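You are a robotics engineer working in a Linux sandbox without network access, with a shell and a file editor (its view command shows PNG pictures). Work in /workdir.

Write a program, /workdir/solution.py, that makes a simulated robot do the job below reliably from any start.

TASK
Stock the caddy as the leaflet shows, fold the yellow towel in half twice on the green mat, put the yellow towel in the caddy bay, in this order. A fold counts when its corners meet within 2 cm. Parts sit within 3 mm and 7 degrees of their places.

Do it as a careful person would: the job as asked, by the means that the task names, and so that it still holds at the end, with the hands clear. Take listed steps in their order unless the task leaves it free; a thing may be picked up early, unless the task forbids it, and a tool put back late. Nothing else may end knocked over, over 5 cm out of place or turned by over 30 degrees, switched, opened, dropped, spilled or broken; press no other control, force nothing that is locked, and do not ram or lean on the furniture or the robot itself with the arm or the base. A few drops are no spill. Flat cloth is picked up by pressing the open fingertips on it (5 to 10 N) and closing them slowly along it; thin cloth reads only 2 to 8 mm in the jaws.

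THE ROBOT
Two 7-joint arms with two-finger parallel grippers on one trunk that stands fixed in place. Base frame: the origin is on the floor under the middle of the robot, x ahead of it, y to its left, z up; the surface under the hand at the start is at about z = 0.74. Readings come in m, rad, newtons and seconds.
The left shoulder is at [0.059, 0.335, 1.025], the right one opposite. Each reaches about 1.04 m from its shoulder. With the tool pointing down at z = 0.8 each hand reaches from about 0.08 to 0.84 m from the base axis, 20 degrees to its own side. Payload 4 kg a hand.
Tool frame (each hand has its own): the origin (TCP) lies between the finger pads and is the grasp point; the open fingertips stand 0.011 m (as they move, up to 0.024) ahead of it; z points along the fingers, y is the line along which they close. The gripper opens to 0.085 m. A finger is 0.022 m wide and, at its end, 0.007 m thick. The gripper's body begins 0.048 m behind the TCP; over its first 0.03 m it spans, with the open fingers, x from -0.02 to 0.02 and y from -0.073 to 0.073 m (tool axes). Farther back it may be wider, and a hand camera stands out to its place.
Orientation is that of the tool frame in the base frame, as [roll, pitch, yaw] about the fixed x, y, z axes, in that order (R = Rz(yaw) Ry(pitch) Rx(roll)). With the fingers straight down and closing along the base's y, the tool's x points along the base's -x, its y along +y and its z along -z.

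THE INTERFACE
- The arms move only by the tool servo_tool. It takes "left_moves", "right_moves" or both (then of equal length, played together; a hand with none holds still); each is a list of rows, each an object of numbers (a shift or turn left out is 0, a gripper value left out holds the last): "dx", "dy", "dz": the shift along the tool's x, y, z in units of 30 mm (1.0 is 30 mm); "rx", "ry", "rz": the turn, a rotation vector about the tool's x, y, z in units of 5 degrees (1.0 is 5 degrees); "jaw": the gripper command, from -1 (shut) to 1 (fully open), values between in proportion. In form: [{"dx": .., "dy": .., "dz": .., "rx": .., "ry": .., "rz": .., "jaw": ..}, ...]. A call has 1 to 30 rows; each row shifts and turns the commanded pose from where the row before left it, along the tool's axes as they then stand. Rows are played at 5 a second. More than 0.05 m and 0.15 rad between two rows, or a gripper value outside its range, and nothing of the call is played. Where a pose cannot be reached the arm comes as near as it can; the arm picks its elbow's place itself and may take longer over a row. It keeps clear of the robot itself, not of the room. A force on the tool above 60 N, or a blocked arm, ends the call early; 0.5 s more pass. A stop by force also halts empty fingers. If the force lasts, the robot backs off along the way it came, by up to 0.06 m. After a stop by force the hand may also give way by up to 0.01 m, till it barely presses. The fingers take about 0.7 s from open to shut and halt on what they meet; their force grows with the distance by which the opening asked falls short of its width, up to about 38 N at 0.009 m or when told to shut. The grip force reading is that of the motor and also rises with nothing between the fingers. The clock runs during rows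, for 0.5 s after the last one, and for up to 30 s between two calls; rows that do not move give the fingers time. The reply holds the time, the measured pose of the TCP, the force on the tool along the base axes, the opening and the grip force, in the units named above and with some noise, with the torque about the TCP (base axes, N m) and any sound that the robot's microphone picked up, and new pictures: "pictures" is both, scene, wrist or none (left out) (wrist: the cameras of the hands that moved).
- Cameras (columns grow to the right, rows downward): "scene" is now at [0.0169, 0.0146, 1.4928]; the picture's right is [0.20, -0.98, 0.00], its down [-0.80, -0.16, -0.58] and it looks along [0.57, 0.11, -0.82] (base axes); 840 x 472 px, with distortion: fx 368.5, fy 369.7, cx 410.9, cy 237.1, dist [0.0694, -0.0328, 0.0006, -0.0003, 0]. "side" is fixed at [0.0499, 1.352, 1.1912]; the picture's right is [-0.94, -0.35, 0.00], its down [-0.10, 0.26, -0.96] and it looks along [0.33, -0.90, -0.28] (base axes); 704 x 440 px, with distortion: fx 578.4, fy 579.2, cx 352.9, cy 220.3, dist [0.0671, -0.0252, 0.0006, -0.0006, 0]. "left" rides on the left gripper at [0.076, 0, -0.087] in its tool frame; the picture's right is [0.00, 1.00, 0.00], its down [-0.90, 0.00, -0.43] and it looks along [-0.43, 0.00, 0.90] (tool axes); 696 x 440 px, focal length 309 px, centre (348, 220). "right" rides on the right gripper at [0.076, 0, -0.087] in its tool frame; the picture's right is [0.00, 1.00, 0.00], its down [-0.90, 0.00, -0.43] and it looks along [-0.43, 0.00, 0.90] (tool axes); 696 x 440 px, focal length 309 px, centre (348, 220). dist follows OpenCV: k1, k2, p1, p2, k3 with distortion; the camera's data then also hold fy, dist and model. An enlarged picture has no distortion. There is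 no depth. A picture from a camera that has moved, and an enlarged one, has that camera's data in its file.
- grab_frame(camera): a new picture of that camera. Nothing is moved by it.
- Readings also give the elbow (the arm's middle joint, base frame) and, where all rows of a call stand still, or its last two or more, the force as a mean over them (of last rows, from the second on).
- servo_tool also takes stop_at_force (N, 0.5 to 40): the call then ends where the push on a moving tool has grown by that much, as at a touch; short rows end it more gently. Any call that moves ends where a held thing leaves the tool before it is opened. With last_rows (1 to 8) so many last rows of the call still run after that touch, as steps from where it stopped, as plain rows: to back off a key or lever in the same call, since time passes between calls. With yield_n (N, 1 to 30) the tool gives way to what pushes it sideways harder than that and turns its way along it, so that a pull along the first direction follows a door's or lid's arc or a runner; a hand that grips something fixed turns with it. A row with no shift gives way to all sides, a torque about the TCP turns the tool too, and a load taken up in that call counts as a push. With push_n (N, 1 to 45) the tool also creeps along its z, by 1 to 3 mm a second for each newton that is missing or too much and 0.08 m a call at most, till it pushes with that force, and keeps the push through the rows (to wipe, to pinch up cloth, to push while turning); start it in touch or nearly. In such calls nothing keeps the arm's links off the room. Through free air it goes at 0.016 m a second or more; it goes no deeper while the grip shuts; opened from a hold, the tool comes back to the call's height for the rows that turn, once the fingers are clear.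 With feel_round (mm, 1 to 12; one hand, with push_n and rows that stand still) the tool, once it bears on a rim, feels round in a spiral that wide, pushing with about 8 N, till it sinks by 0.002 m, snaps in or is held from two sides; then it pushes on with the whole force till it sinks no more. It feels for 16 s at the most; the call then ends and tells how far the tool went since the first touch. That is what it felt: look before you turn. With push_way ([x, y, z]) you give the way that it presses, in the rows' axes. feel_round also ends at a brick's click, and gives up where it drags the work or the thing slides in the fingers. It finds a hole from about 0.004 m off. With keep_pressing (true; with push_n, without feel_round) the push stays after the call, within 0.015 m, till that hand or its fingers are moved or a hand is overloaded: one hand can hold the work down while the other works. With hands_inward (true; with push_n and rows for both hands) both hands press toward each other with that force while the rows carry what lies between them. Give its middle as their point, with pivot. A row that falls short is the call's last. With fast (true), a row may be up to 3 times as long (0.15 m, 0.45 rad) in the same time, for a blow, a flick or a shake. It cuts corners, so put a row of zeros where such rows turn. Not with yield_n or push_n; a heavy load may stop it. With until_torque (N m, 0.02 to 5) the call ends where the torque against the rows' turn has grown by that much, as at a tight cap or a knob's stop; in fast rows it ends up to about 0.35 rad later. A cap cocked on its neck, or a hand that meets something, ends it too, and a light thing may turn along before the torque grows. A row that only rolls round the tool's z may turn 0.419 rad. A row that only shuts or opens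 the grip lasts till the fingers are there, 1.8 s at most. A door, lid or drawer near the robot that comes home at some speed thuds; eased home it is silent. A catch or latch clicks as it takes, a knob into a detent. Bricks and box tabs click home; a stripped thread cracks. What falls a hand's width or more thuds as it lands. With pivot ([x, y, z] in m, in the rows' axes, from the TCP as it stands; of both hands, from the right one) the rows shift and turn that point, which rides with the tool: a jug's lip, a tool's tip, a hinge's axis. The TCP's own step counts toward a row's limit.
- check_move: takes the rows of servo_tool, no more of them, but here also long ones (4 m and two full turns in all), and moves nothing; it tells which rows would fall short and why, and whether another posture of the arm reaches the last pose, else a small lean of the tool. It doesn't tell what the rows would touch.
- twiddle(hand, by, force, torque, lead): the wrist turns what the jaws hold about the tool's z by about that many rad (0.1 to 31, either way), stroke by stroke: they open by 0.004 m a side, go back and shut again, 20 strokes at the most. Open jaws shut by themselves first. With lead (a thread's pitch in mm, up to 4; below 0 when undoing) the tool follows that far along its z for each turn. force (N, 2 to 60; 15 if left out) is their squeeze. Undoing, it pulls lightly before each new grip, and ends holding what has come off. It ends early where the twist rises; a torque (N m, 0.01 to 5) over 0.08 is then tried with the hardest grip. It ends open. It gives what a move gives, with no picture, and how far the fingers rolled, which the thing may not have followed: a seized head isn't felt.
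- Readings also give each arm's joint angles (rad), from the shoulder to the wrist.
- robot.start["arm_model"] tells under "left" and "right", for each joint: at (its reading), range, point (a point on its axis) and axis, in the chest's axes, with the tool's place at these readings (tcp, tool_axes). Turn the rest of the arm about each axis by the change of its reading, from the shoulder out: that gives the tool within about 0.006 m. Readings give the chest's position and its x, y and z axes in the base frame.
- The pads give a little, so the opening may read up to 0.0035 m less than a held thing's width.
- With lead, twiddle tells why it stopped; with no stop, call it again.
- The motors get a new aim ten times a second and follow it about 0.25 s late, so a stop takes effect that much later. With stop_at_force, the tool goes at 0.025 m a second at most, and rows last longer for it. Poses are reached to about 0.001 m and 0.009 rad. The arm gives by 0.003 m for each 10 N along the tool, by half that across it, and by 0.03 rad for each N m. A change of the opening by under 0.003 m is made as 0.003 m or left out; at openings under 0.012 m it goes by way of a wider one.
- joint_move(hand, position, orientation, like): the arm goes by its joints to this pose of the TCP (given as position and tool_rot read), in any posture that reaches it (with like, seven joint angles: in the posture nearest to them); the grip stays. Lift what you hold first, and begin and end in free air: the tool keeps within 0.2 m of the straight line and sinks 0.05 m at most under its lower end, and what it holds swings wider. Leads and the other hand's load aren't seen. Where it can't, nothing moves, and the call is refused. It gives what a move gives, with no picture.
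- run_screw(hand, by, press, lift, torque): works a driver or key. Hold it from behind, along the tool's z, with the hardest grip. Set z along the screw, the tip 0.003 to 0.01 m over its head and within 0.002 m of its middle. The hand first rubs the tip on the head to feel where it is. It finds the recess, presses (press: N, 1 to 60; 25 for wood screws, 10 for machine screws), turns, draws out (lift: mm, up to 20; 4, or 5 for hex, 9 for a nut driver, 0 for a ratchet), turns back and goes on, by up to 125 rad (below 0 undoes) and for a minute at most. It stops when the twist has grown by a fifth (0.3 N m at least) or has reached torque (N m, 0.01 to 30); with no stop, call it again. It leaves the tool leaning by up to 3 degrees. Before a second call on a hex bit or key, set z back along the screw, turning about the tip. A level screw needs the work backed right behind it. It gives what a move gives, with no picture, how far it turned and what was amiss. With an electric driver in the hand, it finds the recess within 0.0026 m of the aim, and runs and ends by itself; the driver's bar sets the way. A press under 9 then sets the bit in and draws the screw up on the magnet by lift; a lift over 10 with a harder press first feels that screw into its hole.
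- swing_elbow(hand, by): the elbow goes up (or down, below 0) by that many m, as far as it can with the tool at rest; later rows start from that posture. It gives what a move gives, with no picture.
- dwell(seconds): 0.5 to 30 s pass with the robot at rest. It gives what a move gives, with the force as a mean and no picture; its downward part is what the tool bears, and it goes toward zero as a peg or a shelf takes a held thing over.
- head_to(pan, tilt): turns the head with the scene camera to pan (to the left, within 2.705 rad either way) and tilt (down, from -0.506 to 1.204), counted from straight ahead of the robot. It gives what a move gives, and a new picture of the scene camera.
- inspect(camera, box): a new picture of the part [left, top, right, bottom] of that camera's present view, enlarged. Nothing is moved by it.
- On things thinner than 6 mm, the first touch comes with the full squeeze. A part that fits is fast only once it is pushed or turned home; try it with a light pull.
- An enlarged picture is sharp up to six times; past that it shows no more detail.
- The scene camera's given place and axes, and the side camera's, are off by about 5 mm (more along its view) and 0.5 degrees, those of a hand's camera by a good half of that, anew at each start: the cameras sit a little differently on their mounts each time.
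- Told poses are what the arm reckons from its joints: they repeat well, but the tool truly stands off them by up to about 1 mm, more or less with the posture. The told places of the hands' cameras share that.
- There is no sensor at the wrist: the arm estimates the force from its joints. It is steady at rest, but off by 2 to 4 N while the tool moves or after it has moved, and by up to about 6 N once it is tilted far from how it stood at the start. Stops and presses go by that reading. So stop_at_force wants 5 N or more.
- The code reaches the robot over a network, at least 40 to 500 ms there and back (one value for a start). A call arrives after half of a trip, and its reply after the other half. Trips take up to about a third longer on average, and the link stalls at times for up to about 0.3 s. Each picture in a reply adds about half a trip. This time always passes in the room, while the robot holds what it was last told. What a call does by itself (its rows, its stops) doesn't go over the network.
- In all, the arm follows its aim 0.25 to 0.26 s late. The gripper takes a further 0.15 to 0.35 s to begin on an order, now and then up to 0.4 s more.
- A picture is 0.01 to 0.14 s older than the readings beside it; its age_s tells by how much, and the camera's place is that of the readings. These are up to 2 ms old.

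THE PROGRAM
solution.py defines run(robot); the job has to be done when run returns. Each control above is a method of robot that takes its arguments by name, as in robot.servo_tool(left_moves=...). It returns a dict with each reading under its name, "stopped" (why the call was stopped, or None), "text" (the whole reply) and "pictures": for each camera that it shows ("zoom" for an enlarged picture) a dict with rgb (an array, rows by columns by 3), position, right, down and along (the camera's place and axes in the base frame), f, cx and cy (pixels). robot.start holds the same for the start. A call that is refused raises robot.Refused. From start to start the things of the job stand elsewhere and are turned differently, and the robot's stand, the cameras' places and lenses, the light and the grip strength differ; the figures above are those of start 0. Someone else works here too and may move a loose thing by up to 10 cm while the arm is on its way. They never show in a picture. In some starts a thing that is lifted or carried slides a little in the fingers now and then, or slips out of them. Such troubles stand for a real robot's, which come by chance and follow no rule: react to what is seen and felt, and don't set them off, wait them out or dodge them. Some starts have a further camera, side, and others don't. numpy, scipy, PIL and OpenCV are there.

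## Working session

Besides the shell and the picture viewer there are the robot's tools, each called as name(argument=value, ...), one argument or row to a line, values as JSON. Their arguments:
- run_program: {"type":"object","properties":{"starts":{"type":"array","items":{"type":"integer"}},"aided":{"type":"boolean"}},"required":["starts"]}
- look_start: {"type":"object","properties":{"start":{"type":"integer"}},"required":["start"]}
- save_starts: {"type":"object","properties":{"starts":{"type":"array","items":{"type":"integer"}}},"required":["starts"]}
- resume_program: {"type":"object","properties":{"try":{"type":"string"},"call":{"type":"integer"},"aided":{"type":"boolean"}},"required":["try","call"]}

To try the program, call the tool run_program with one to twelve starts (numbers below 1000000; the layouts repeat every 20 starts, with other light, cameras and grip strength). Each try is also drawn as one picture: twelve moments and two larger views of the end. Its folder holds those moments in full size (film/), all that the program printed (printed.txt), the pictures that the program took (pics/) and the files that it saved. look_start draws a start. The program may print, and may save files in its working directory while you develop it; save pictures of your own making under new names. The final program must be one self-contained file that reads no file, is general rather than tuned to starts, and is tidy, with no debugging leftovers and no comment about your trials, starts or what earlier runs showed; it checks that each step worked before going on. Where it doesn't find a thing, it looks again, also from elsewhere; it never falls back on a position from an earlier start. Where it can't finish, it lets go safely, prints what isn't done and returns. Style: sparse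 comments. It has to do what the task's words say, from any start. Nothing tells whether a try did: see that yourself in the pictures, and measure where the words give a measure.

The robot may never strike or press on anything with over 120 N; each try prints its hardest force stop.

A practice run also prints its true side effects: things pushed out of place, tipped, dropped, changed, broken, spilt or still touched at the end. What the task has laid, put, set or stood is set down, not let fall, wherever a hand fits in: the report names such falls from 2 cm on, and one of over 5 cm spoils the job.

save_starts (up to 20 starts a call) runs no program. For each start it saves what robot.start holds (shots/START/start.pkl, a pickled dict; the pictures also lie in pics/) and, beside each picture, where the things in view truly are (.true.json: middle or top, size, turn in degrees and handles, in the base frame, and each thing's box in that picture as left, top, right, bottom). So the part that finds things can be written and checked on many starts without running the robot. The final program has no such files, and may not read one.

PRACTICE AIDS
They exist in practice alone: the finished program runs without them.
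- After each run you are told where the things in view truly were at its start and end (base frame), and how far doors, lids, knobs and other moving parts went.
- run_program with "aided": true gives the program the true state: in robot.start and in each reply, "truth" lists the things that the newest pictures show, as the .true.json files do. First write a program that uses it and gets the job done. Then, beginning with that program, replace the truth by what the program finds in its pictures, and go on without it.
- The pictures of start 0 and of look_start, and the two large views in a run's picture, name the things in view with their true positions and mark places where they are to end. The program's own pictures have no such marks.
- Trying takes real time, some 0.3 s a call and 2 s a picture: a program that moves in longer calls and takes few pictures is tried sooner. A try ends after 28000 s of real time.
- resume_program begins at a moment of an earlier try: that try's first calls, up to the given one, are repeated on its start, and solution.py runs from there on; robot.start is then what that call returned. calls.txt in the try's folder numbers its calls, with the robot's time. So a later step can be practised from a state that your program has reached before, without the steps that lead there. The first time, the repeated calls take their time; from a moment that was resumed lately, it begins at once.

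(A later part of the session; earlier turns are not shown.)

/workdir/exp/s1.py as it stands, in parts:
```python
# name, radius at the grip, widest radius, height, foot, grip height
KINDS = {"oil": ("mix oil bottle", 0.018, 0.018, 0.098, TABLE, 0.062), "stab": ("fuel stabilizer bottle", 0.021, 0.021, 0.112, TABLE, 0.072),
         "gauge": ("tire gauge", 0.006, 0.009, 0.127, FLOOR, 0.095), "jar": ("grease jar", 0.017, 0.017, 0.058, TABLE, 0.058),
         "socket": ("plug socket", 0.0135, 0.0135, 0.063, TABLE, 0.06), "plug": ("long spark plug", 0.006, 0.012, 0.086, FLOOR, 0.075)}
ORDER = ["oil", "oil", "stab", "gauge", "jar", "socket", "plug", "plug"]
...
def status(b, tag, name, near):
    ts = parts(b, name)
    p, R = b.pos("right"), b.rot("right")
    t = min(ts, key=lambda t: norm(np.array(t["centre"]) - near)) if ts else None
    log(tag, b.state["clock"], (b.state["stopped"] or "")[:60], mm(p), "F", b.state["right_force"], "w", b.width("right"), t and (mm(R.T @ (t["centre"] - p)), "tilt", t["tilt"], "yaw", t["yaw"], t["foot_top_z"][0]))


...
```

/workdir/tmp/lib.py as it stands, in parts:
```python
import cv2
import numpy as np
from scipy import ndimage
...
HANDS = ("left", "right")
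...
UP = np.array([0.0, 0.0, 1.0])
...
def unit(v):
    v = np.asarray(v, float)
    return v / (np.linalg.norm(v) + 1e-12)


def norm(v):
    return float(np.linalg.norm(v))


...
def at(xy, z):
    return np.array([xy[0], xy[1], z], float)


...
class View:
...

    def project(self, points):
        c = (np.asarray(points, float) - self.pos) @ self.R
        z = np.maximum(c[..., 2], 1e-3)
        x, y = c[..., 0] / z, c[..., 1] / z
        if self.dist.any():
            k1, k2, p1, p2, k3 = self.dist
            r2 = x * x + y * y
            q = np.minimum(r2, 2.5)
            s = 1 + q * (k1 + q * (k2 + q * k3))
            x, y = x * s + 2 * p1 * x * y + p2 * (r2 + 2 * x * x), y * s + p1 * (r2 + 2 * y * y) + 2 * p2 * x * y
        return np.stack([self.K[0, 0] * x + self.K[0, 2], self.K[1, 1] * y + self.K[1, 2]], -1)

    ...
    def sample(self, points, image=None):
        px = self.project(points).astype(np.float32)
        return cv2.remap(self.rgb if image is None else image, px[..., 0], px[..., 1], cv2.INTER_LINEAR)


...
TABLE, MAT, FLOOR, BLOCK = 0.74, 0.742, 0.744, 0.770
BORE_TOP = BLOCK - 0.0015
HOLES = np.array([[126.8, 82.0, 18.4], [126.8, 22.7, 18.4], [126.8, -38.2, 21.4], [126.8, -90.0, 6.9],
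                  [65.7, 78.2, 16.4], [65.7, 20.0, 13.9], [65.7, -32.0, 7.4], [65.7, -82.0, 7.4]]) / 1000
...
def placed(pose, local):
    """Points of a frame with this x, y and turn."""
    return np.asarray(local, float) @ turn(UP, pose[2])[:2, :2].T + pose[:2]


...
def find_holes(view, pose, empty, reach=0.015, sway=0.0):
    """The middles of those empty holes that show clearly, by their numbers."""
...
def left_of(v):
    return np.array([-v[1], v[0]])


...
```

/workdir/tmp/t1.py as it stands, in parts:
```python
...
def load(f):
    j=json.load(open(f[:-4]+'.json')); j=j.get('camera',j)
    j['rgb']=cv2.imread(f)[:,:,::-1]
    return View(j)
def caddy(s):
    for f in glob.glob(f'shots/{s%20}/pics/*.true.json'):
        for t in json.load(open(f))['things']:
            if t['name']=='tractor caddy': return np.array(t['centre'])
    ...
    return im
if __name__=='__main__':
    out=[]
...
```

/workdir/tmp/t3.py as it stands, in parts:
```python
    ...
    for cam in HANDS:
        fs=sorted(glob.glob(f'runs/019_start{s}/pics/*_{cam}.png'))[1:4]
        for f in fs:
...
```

View /workdir/tmp/m.png

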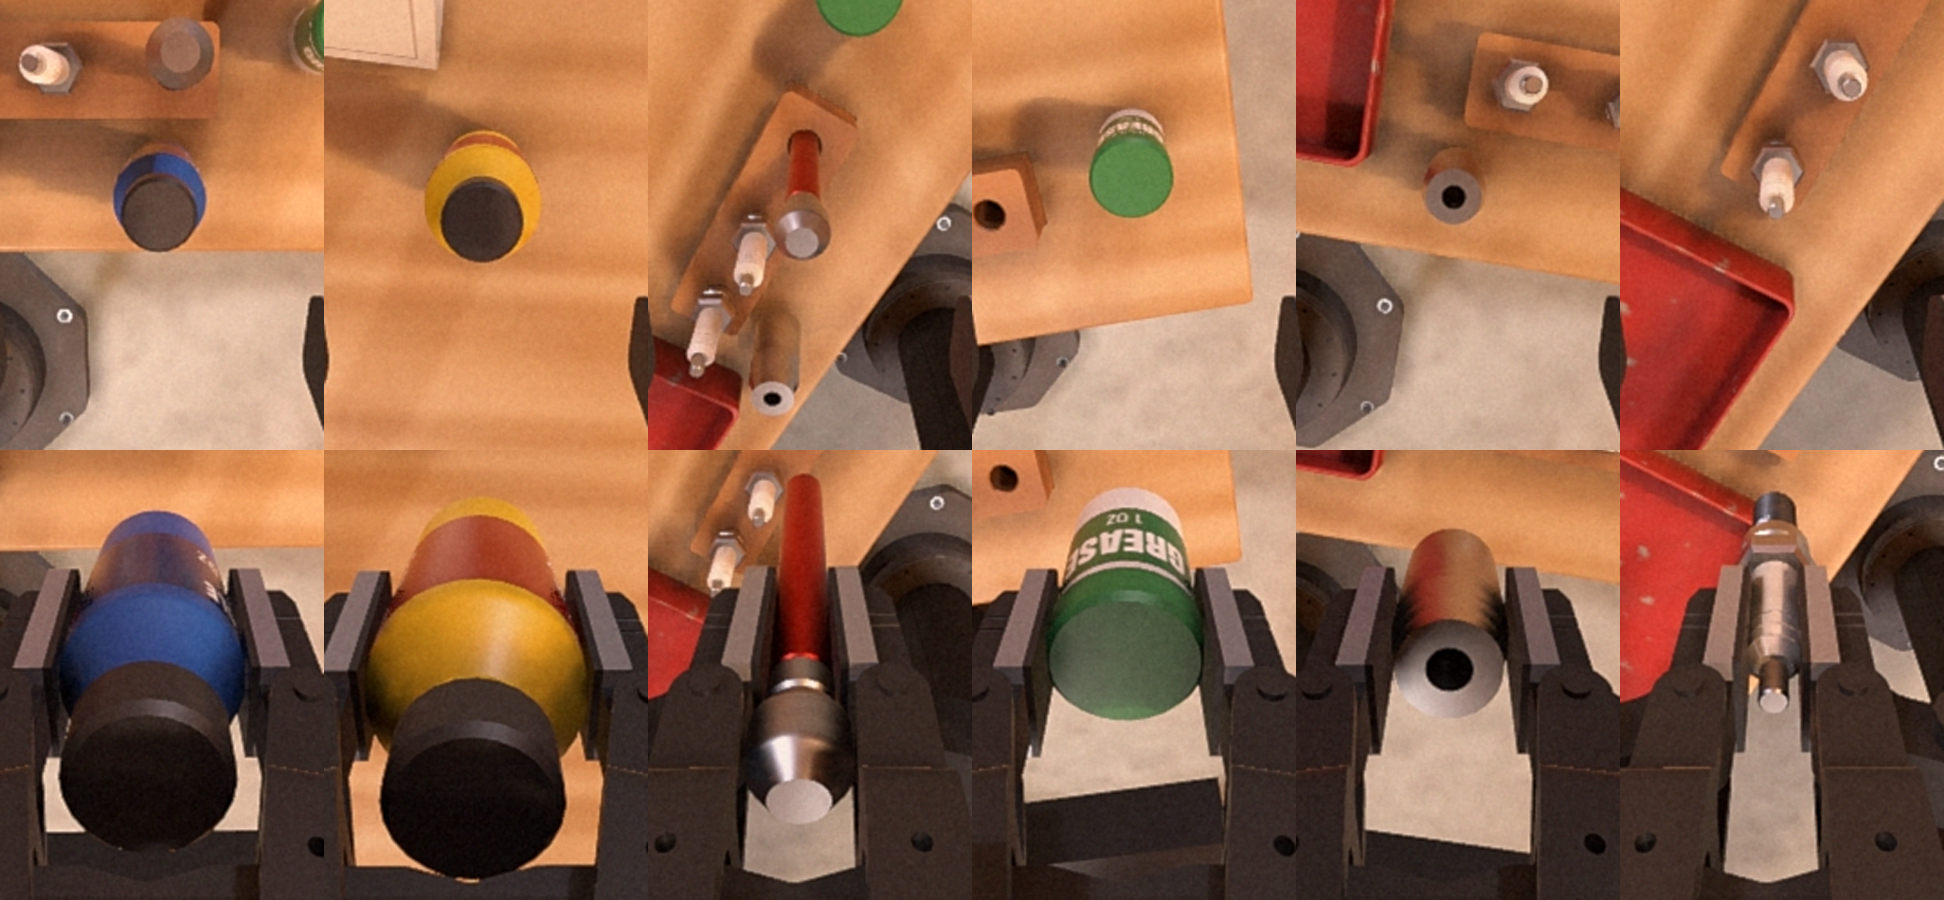

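```bash
cd /workdir && python3 - <<'EOF'
import re
s=open('src/caddy.py').read()
s=s.replace("BORE_TOP = BLOCK - 0.0015","BORE_TOP = BLOCK - 0.003")
s=re.sub(r"HOLES = np.array\(.*?/ 1000", """HOLES = np.array([[127.0, 82.3, 18.4], [127.0, 23.1, 18.4], [127.0, -38.0, 21.4], [127.0, -90.2, 6.9],
                  [65.7, 78.4, 16.4], [65.7, 20.3, 13.8], [65.7, -32.0, 7.3], [65.7, -82.1, 7.3]]) / 1000""", s, flags=re.S)
s+='''

def mount_error(views, pose):
    """How a hand's camera really sits, as a shift and a turn in its own axes, from several views of the holes."""
    seen = []
    for view in views:
        found = find_holes(view, pose, range(len(HOLES)), 0.025, 0.08)
        if len(found) >= 4:
            seen.append((view, list(found), view.project([at(xy, BORE_TOP) for xy in found.values()])))
    if len(seen) < 3:
        return None

    def misfit(q):
        parts = [(v.corrected(q[:6]).project(np.c_[placed(q[6:], HOLES[i, :2]), np.full(len(i), BORE_TOP)]) - px).ravel() for v, i, px in seen]
        return np.concatenate(parts + [1.5 * q[:6] / [0.002, 0.002, 0.004, 0.003, 0.003, 0.003]])

    q = least_squares(misfit, np.r_[np.zeros(6), pose], x_scale=0.001, loss="soft_l1", f_scale=1.5).x
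    return q[:6], q[6:]
'''
open('src/caddy.py','w').write(s)
s=open('src/base.py').read()
s=s.replace('''    def project(self, points):''','''    def corrected(self, error):
        view = copy.copy(self)
        view.pos, view.R = self.pos + self.R @ error[:3], self.R @ Rot.from_rotvec(error[3:]).as_matrix()
        return view

    def project(self, points):''').replace("import cv2\n","import copy\n\nimport cv2\n",1)
open('src/base.py','w').write(s)
EOF
cat src/base.py src/see.py src/caddy.py src/cloth.py > tmp/lib.py && cat > tmp/t4.py <<'EOF'
from t1 import *
import pickle
cal={}
for s in range(20,32):
    c=caddy(s); pose=np.array([c[0]+.008,c[1]-.006,0.03]); line=''
    for cam in HANDS:
        vs=[load(f) for f in sorted(glob.glob(f'runs/019_start{s}/pics/*_{cam}.png'))[1:4]]
        e,p=mount_error(vs,pose); cal[s,cam]=e
        line+=f'{(e*1000).round(1)} {((p-[c[0],c[1],0])*1000).round(1)}  '
    print(s,line)
pickle.dump(cal,open('tmp/cal.pkl','wb'))
EOF
python3 tmp/t4.py; cat > tmp/t5.py <<'EOF'
from t1 import *
import pickle
cal=pickle.load(open('tmp/cal.pkl','rb'))
def things(s):
    d={}
    for f in glob.glob(f'shots/{s%20}/pics/*.true.json'):
        for t in json.load(open(f))['things']: d[t['name'],str(t.get('centre'))]=t
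    return list(d.values())
if __name__=='__main__':
  out=[]
  for name in ('mix oil bottle','fuel stabilizer bottle','grease jar','plug socket','tire gauge','long spark plug'):
    c=[]
    for s in range(20,32):
        for cam in HANDS:
            for f in sorted(glob.glob(f'runs/019_start{s}/pics/*_{cam}.png'))[1:6 if cam=='right' else 4]:
                v=load(f).corrected(cal[s,cam])
                for t in things(s):
                    if t['name']!=name: continue
                    p=np.array(t['centre']); px=v.project([at(p,z) for z in t['foot_top_z']])
                    if (px>10).all() and (px<[686,300]).all(): c.append((norm(px[0]-px[1]),v,t))
    c.sort(key=lambda x:-x[0])
    for _,v,t in c[:2]:
        p=np.array(t['centre']); e=at(left_of(unit((p-v.pos)[:2])),0)
        zz,yy=np.mgrid[0.14:-0.01:-0.0002,-0.03:0.03:0.0002]
        im=v.sample(at(p,t['foot_top_z'][0])+zz[...,None]*UP+yy[...,None]*e)[:,:,::-1].copy()
        for z in range(0,140,10):
            cv2.line(im,(0,700-5*z),(12,700-5*z),(255,255,255),1); cv2.putText(im,str(z),(14,704-5*z),0,.4,(255,255,255),1)
        for y in range(-20,21,10): cv2.line(im,(150+5*y,735),(150+5*y,750),(255,255,255),1)
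        d=v.pos-p; cv2.putText(im,'el %.0f'%np.degrees(np.arctan2(d[2],norm(d[:2]))),(200,20),0,.6,(255,255,255),2)
        out.append(im)
  cv2.imwrite('tmp/m.png',np.vstack([np.hstack(out[0::2]),np.hstack(out[1::2])]))
EOF
python3 tmp/t5.py
```

```text
20 [ 1.7  0.8  2.9 -0.7  1.   0.3] [ 0.3 -0.   0.3]  [ 2.9  4.  -0.9 -0.7  0.9  0.2] [ 0.1 -0.2 -3.9]  
21 [ 0.9 -1.9 -0.5  1.  -0.2 -0.1] [-1.7 -1.6 -4.4]  [ 2.3  2.  -3.2 -1.2  1.6  0.5] [ 0.1 -0.2  2.7]  
22 [-0.4  2.9 -1.  -1.7 -0.3 -0.1] [-0.9 -0.7  0.8]  [-3.4 -0.5 -1.   0.8 -0.9 -0.2] [-0.1 -0.1  0.9]  
23 [ 1.4  2.2 -4.2 -0.7  1.2  0.4] [ 0.4  0.3 -1. ]  [ 0.3 -0.8 -7.1  0.6 -0.  -0.1] [ 0.8  0.2 -0.8]  
24 [ 0.5  1.1  1.9 -0.6  1.1  0.4] [ 1.9  0.  -0.3]  [ 2.4  1.9  0.9 -1.   1.1  0.3] [ 0.5 -0.1  0.2]  
25 [-1.5  0.5  1.7  0.1 -0.7 -0.2] [-0.   0.5  1. ]  [ 0.7  1.8  2.4 -2.3  0.9  0.3] [-0.4  0.1 -1. ]  
26 [ 2.1  3.1  1.3 -1.   1.7  0.6] [ 0.4  0.9 -1.5]  [ 1.1 -0.9  0.6  1.6 -0.1 -0.1] [ 0.   0.1 -1. ]  
27 [-0.1  0.1  3.   0.2  0.   0. ] [ 0.8  1.4 -5.3]  [ 3.6 -0.6  4.4  0.1  0.5  0. ] [ 0.7  0.7 -5.1]  
28 [ 0.5  1.1 -2.3 -0.5  0.3  0.1] [-0.1 -0.3  0.6]  [-0.3 -2.3  4.2  0.  -0.1 -0. ] [ 0.   0.3 -0.3]  
29 [ 2.2 -2.2 -6.1  1.8  1.   0.3] [ 0.5 -0.9  4.5]  [ 2.9  0.  -8.1 -0.3  1.5  0.4] [-0.2 -0.7  7.3]  
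30 [-0.6 -2.  -5.3 -0.4 -0.6 -0.2] [ 0.  -0.   1.8]  [ 2.3  1.7  7.  -1.   0.8  0.2] [ 0.5  0.5 -3.5]  
31 [ 2.6 -3.5 -0.1  0.3  1.1  0.3] [-0.8  0.1  4.8]  [-1.3 -1.5  4.   0.7 -0.2  0. ] [ 1.   0.4 -3.5]  
```

View /workdir/tmp/m.png

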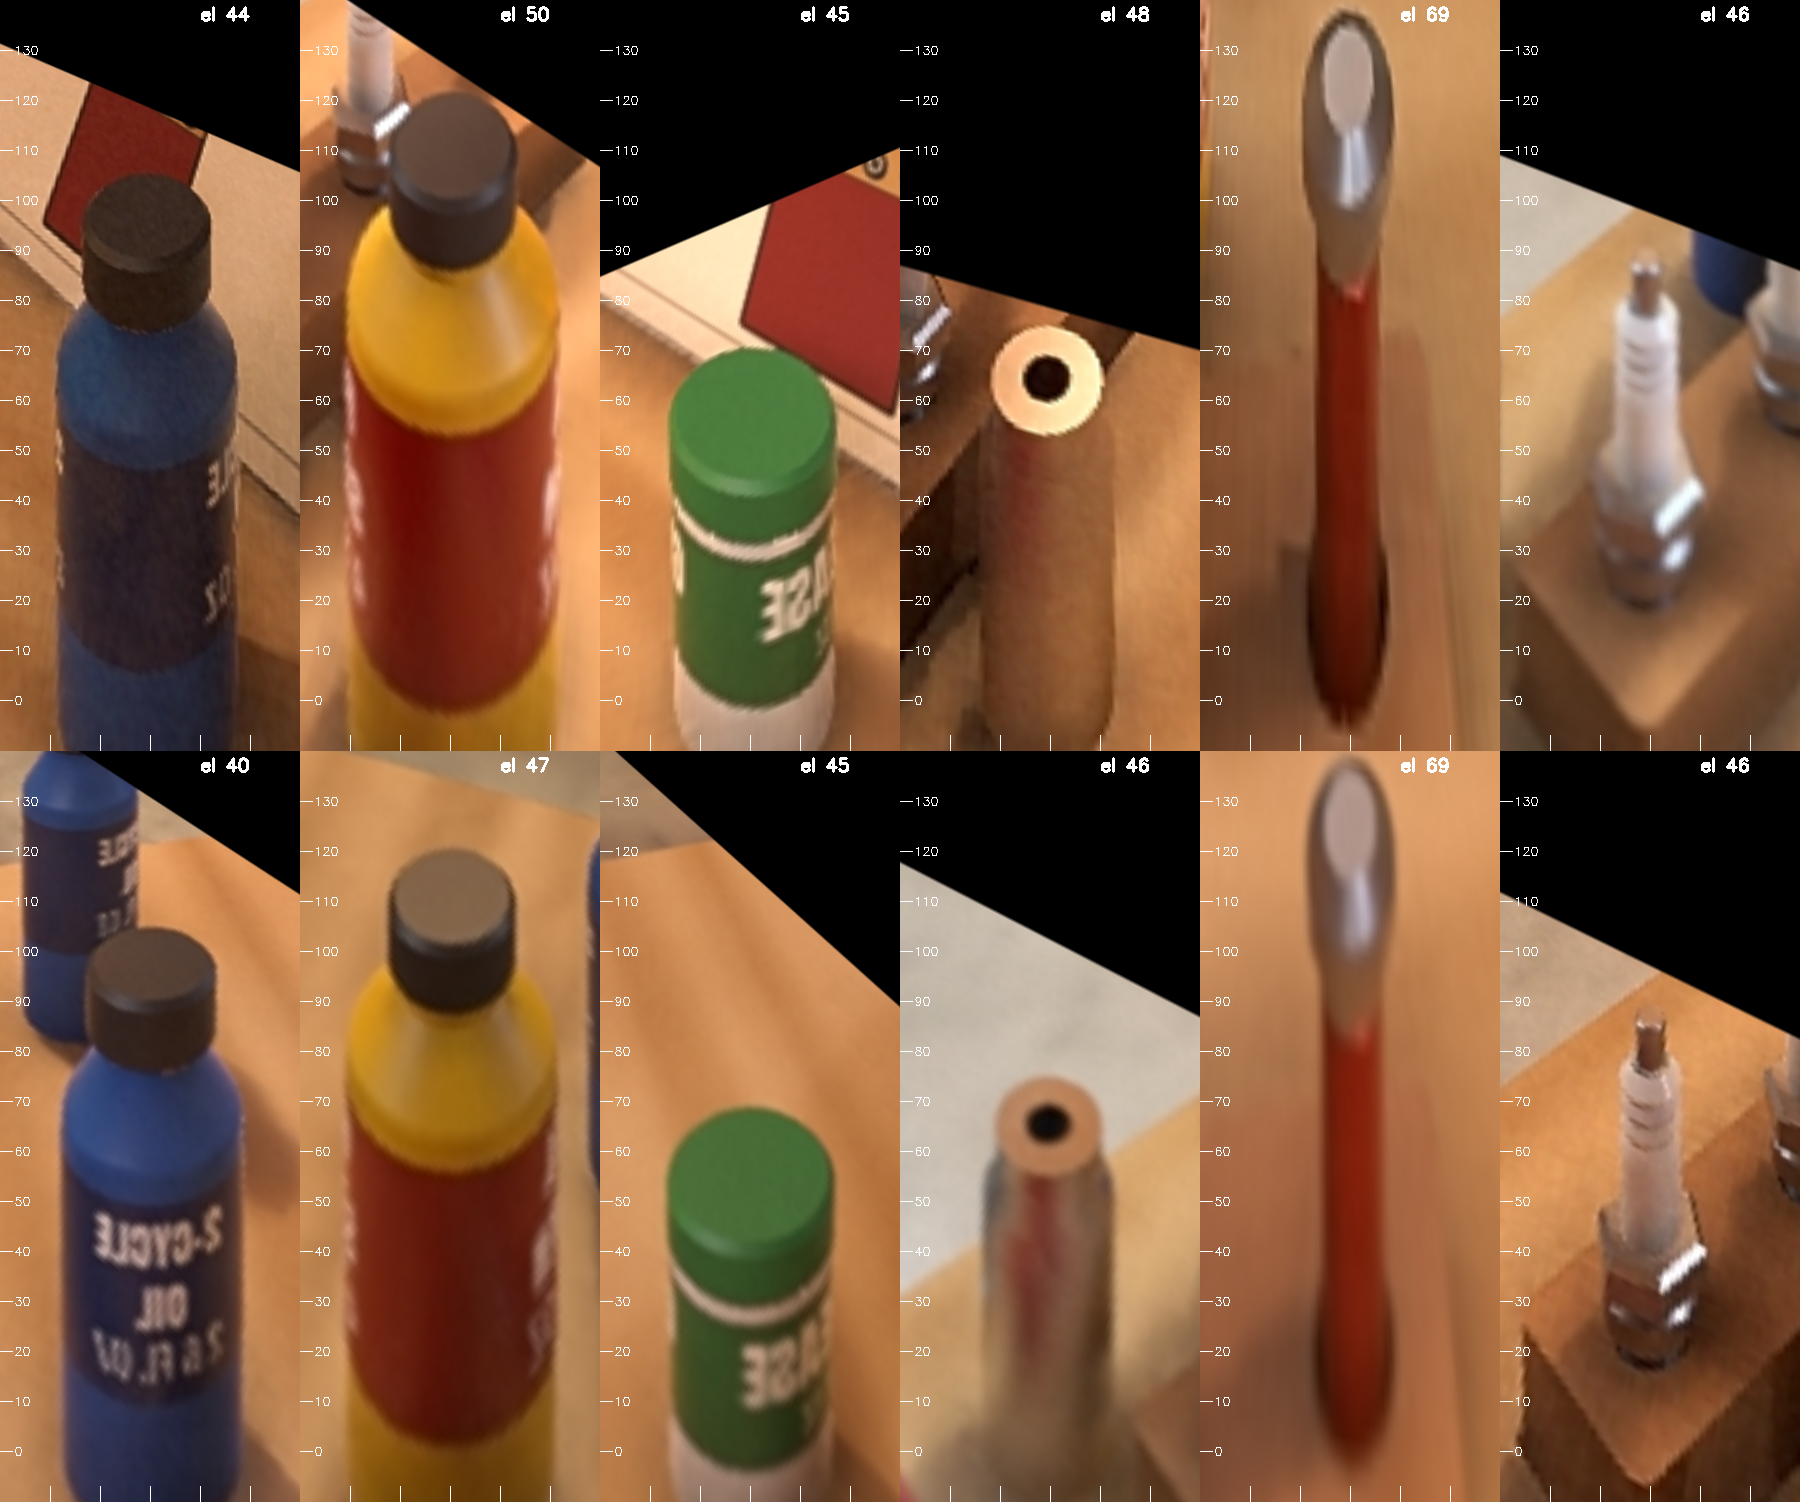

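```bash
cd /workdir; cat mk.sh; wc -l src/*.py exp/*.py; cat src/base.py
```

```text
#!/bin/bash
cat "$@" > /workdir/solution.py
python3 -m py_compile /workdir/solution.py
  245 src/base.py
   98 src/caddy.py
   65 src/cloth.py
   54 src/see.py
   69 exp/dbg.py
   20 exp/e1.py
   14 exp/e10.py
   16 exp/e11.py
   87 exp/e12.py
   27 exp/e2.py
   30 exp/e3.py
   29 exp/e4.py
  153 exp/e5.py
   31 exp/e6.py
   40 exp/e7.py
   81 exp/e9.py
  112 exp/s1.py
   22 exp/t10.py
   68 exp/t11.py
  119 exp/t5.py
  241 exp/t8.py
  150 exp/t9.py
 1771 total
import copy

import cv2
import numpy as np
from scipy import ndimage
from scipy.optimize import least_squares
from scipy.spatial.transform import Rotation as Rot

HANDS = ("left", "right")
DOWN = np.diag([-1.0, 1.0, -1.0])
MAX_OPEN = 0.085
UP = np.array([0.0, 0.0, 1.0])
SHOULDER = {"left": np.array([0.059, 0.335, 1.025]), "right": np.array([0.059, -0.335, 1.025])}
ROLL_SIGN = {"left": -1, "right": 1}
UPPER_ARM, FOREARM, WRIST_TO_TCP = 0.421, 0.314, 0.31


def unit(v):
    v = np.asarray(v, float)
    return v / (np.linalg.norm(v) + 1e-12)


def norm(v):
    return float(np.linalg.norm(v))


def wrap(a):
    return (a + np.pi) % (2 * np.pi) - np.pi


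def heading(a):
    return np.array([np.cos(a), np.sin(a)])


def bearing(v):
    return float(np.arctan2(v[1], v[0]))


def at(xy, z):
    return np.array([xy[0], xy[1], z], float)


def turn(axis, angle):
    return Rot.from_rotvec(unit(axis) * angle).as_matrix()


def down(yaw, lean=(0.0, 0.0)):
    """Fingers down, leaning toward the level vector lean by its length; at yaw 0 the camera is on the robot's side."""
    return Rot.from_rotvec([lean[1], -lean[0], 0.0]).as_matrix() @ turn(UP, yaw) @ DOWN


def yaw_lean(R):
    lean = unit(R[:2, 2]) * np.arccos(np.clip(-R[2, 2], -1, 1))
    upright = Rot.from_rotvec([lean[1], -lean[0], 0.0]).as_matrix().T @ R
    return float(np.arctan2(-upright[0, 1], upright[1, 1])), lean


def outward(hand, p):
    return bearing(np.asarray(p)[:2] - SHOULDER[hand][:2])


def elbow_and_wrist(hand, p, R):
    wrist = p - WRIST_TO_TCP * R[:, 2]
    v = wrist - SHOULDER[hand]
    d = norm(v)
    slope = np.arcsin(v[2] / d) + np.arccos(np.clip((d * d + UPPER_ARM ** 2 - FOREARM ** 2) / (2 * d * UPPER_ARM), -1, 1))
    return SHOULDER[hand] + UPPER_ARM * at(unit(v[:2]) * np.cos(slope), np.sin(slope)), wrist


def in_reach(hand, p, R, margin=0.03):
    elbow, wrist = elbow_and_wrist(hand, p, R)
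    return 0.27 < norm(wrist - SHOULDER[hand]) < UPPER_ARM + FOREARM - margin and unit(wrist - elbow) @ R[:, 2] > np.cos(1.9)


def arm_balls(hand, p, R):
    elbow, wrist = elbow_and_wrist(hand, p, R)
    return np.c_[np.r_[np.linspace(SHOULDER[hand], elbow, 6), np.linspace(elbow, wrist, 5)], np.linspace(0.1, 0.06, 11)]


def reaching(hand, p, yaw, lean=(0.0, 0.0)):
    """This orientation, leaning outward or inward by as much as it takes to reach p."""
    for extra in sorted(np.arange(-1.2, 1.2, 0.04), key=abs):
        R = down(yaw, np.asarray(lean) + extra * heading(outward(hand, p)))
        if in_reach(hand, np.asarray(p, float), R):
            return R
    return down(yaw, lean)


def tip(w):
    """How far the fingertips stand ahead of the TCP at this opening."""
    return 0.011 + 0.055 * (np.sqrt(1 - ((w / 2 - 0.005) / 0.057) ** 2) - 0.753)


def hand_balls(p, R, w):
    """Fingers, gripper, cameras and wrist as rows of centre and radius; the fingers come first."""
    balls = [(0, s * (w / 2 + 0.004), z, 0.012) for z in (0.005, -0.012) for s in (-1, 1)]
    for s in (-1, 1):
        balls += [(0, s * (w / 2 + 0.008), -0.03, 0.017), (0, s * (w / 4 + 0.034), -0.06, 0.02), (0.055, s * 0.028, -0.152, 0.025)]
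    balls += [(0, 0, -0.09, 0.04), (0, 0, -0.13, 0.042), (0, 0, -0.18, 0.042), (0, 0, -0.24, 0.055), (0, 0, -0.31, 0.07)]
    balls = np.array(balls + [(0.076, 0, -0.1, 0.02)])
    return np.c_[p + balls[:, :3] @ R.T, balls[:, 3]]


def gap_to_posts(balls, posts):
    """The least distance to upright cylinders given as rows of x, y, radius, top."""
    if not len(posts):
        return 1.0
    posts = np.asarray(posts, float)
    aside = np.linalg.norm(balls[:, None, :2] - posts[:, :2], axis=-1) - posts[:, 2]
    above = balls[:, None, 2] - posts[:, 3]
    return float((np.hypot(np.maximum(aside, 0), np.maximum(above, 0)) - balls[:, None, 3]).min())


def gap_between(a, b):
    return float((np.linalg.norm(a[:, None, :3] - b[:, :3], axis=-1) - a[:, None, 3] - b[:, 3]).min())


def roll(hand, p, yaw):
    """The last joint's turn from its natural place; its stops lie near half a turn either way."""
    return wrap(yaw - outward(hand, p) - np.pi)


class View:
    """A picture with its camera."""

    def __init__(self, pic):
        self.rgb = np.ascontiguousarray(pic["rgb"])
        self.pos = np.array(pic["position"], float)
        u, _, vt = np.linalg.svd(np.array([pic["right"], pic["down"], pic["along"]], float).T)
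        self.R = u @ vt
        self.K = np.array([[pic["f"], 0, pic["cx"]], [0, pic.get("fy", pic["f"]), pic["cy"]], [0, 0, 1]], float)
        self.dist = np.array(pic.get("dist", np.zeros(5)), float)

    def corrected(self, error):
        view = copy.copy(self)
        view.pos, view.R = self.pos + self.R @ error[:3], self.R @ Rot.from_rotvec(error[3:]).as_matrix()
        return view

    def project(self, points):
        c = (np.asarray(points, float) - self.pos) @ self.R
        z = np.maximum(c[..., 2], 1e-3)
        x, y = c[..., 0] / z, c[..., 1] / z
        if self.dist.any():
            k1, k2, p1, p2, k3 = self.dist
            r2 = x * x + y * y
            q = np.minimum(r2, 2.5)
            s = 1 + q * (k1 + q * (k2 + q * k3))
            x, y = x * s + 2 * p1 * x * y + p2 * (r2 + 2 * x * x), y * s + p1 * (r2 + 2 * y * y) + 2 * p2 * x * y
        return np.stack([self.K[0, 0] * x + self.K[0, 2], self.K[1, 1] * y + self.K[1, 2]], -1)

    def rays(self, pixels):
        px = np.asarray(pixels, float)
        n = cv2.undistortPoints(px.reshape(-1, 1, 2), self.K, self.dist).reshape(-1, 2)
        d = np.c_[n, np.ones(len(n))] @ self.R.T
        return (d / np.linalg.norm(d, axis=1, keepdims=True)).reshape(px.shape[:-1] + (3,))

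    def on_level(self, pixels, z):
        d = self.rays(pixels)
        return self.pos + d * ((z - self.pos[2]) / d[..., 2:3])

    def sample(self, points, image=None):
        px = self.project(points).astype(np.float32)
        return cv2.remap(self.rgb if image is None else image, px[..., 0], px[..., 1], cv2.INTER_LINEAR)


class Body:
    """The robot with its last readings."""

    def __init__(self, robot):
        self.robot = robot
        self.state = {}
        self.note(robot.start)
        self.jaw = {h: 2 * min(self.width(h), MAX_OPEN) / MAX_OPEN - 1 for h in HANDS}

    def note(self, reply):
        self.state.update(reply)
        return reply

    def pos(self, hand):
        return np.array(self.state[hand + "_position"], float)

    def rot(self, hand):
        return Rot.from_euler("xyz", self.state[hand + "_tool_rot"]).as_matrix()

    def width(self, hand):
        return self.state[hand + "_gripper_width"]

    def force(self, hand):
        return np.array(self.state[hand + "_force"], float)

    def joints(self, hand):
        return np.array(self.state[hand + "_joint angles"], float)

    def rows(self, paths, speed=0.2, spin=0.7):
        """Rows through each hand's waypoints (position, orientation, opening); None keeps a value.

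        The yaw is unwrapped so that the last joint never has to pass its stop.
        """
        now = {}
        for h in paths:
            yaw, lean = yaw_lean(self.rot(h))
            by_joint = np.pi + ROLL_SIGN[h] * self.joints(h)[6] + outward(h, self.pos(h))
            now[h] = np.r_[self.pos(h), by_joint + wrap(yaw - by_joint), lean, self.jaw[h]]
        out = {h: [] for h in paths}
        for points in zip(*paths.values()):
            goal, n = {}, 1.0
            for h, point in zip(paths, points):
                p, R, w = (tuple(point) + (None, None))[:3]
                g = goal[h] = now[h].copy()
                if p is not None:
                    g[:3] = p
                if R is not None:
                    yaw, g[4:6] = yaw_lean(R)
                    g[3] = outward(h, g) + (yaw - outward(h, g)) % (2 * np.pi)
                if w is not None:
                    g[6] = np.clip(2 * w / MAX_OPEN - 1, -1, 1)
                d = g - now[h]
                n = max(n, 5 * norm(d[:3]) / speed, 5 * (abs(d[3]) + norm(d[4:6])) / spin)
            for h in paths:
                line = np.linspace(now[h], goal[h], int(np.ceil(n - 1e-6)) + 1)
                for a, b in zip(line, line[1:]):
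                    Ra, Rb = down(a[3], a[4:6]), down(b[3], b[4:6])
                    step = np.r_[Ra.T @ (b - a)[:3] / 0.03, Rot.from_matrix(Ra.T @ Rb).as_rotvec(degrees=True) / 5, b[6]]
                    out[h].append(dict(zip(("dx", "dy", "dz", "rx", "ry", "rz", "jaw"), map(float, step))))
            now = goal
        return out

    def play(self, rows, pictures=None, **options):
        n = len(next(iter(rows.values())))
        for i in range(0, n, 30):
            call = {h + "_moves": r[i:i + 30] for h, r in rows.items()}
            if pictures and i + 30 >= n:
                call["pictures"] = pictures
            reply = self.note(self.robot.servo_tool(**call, **options))
            for h, r in rows.items():
                self.jaw[h] = r[i:i + 30][-1]["jaw"]
            if reply["stopped"]:
                break
        return reply

    def go(self, paths, speed=0.2, spin=0.7, **options):
        return self.play(self.rows(paths, speed, spin), **options)

    def move(self, hand, p=None, R=None, w=None, **options):
        return self.go({hand: [(p, R, w)]}, **options)
```

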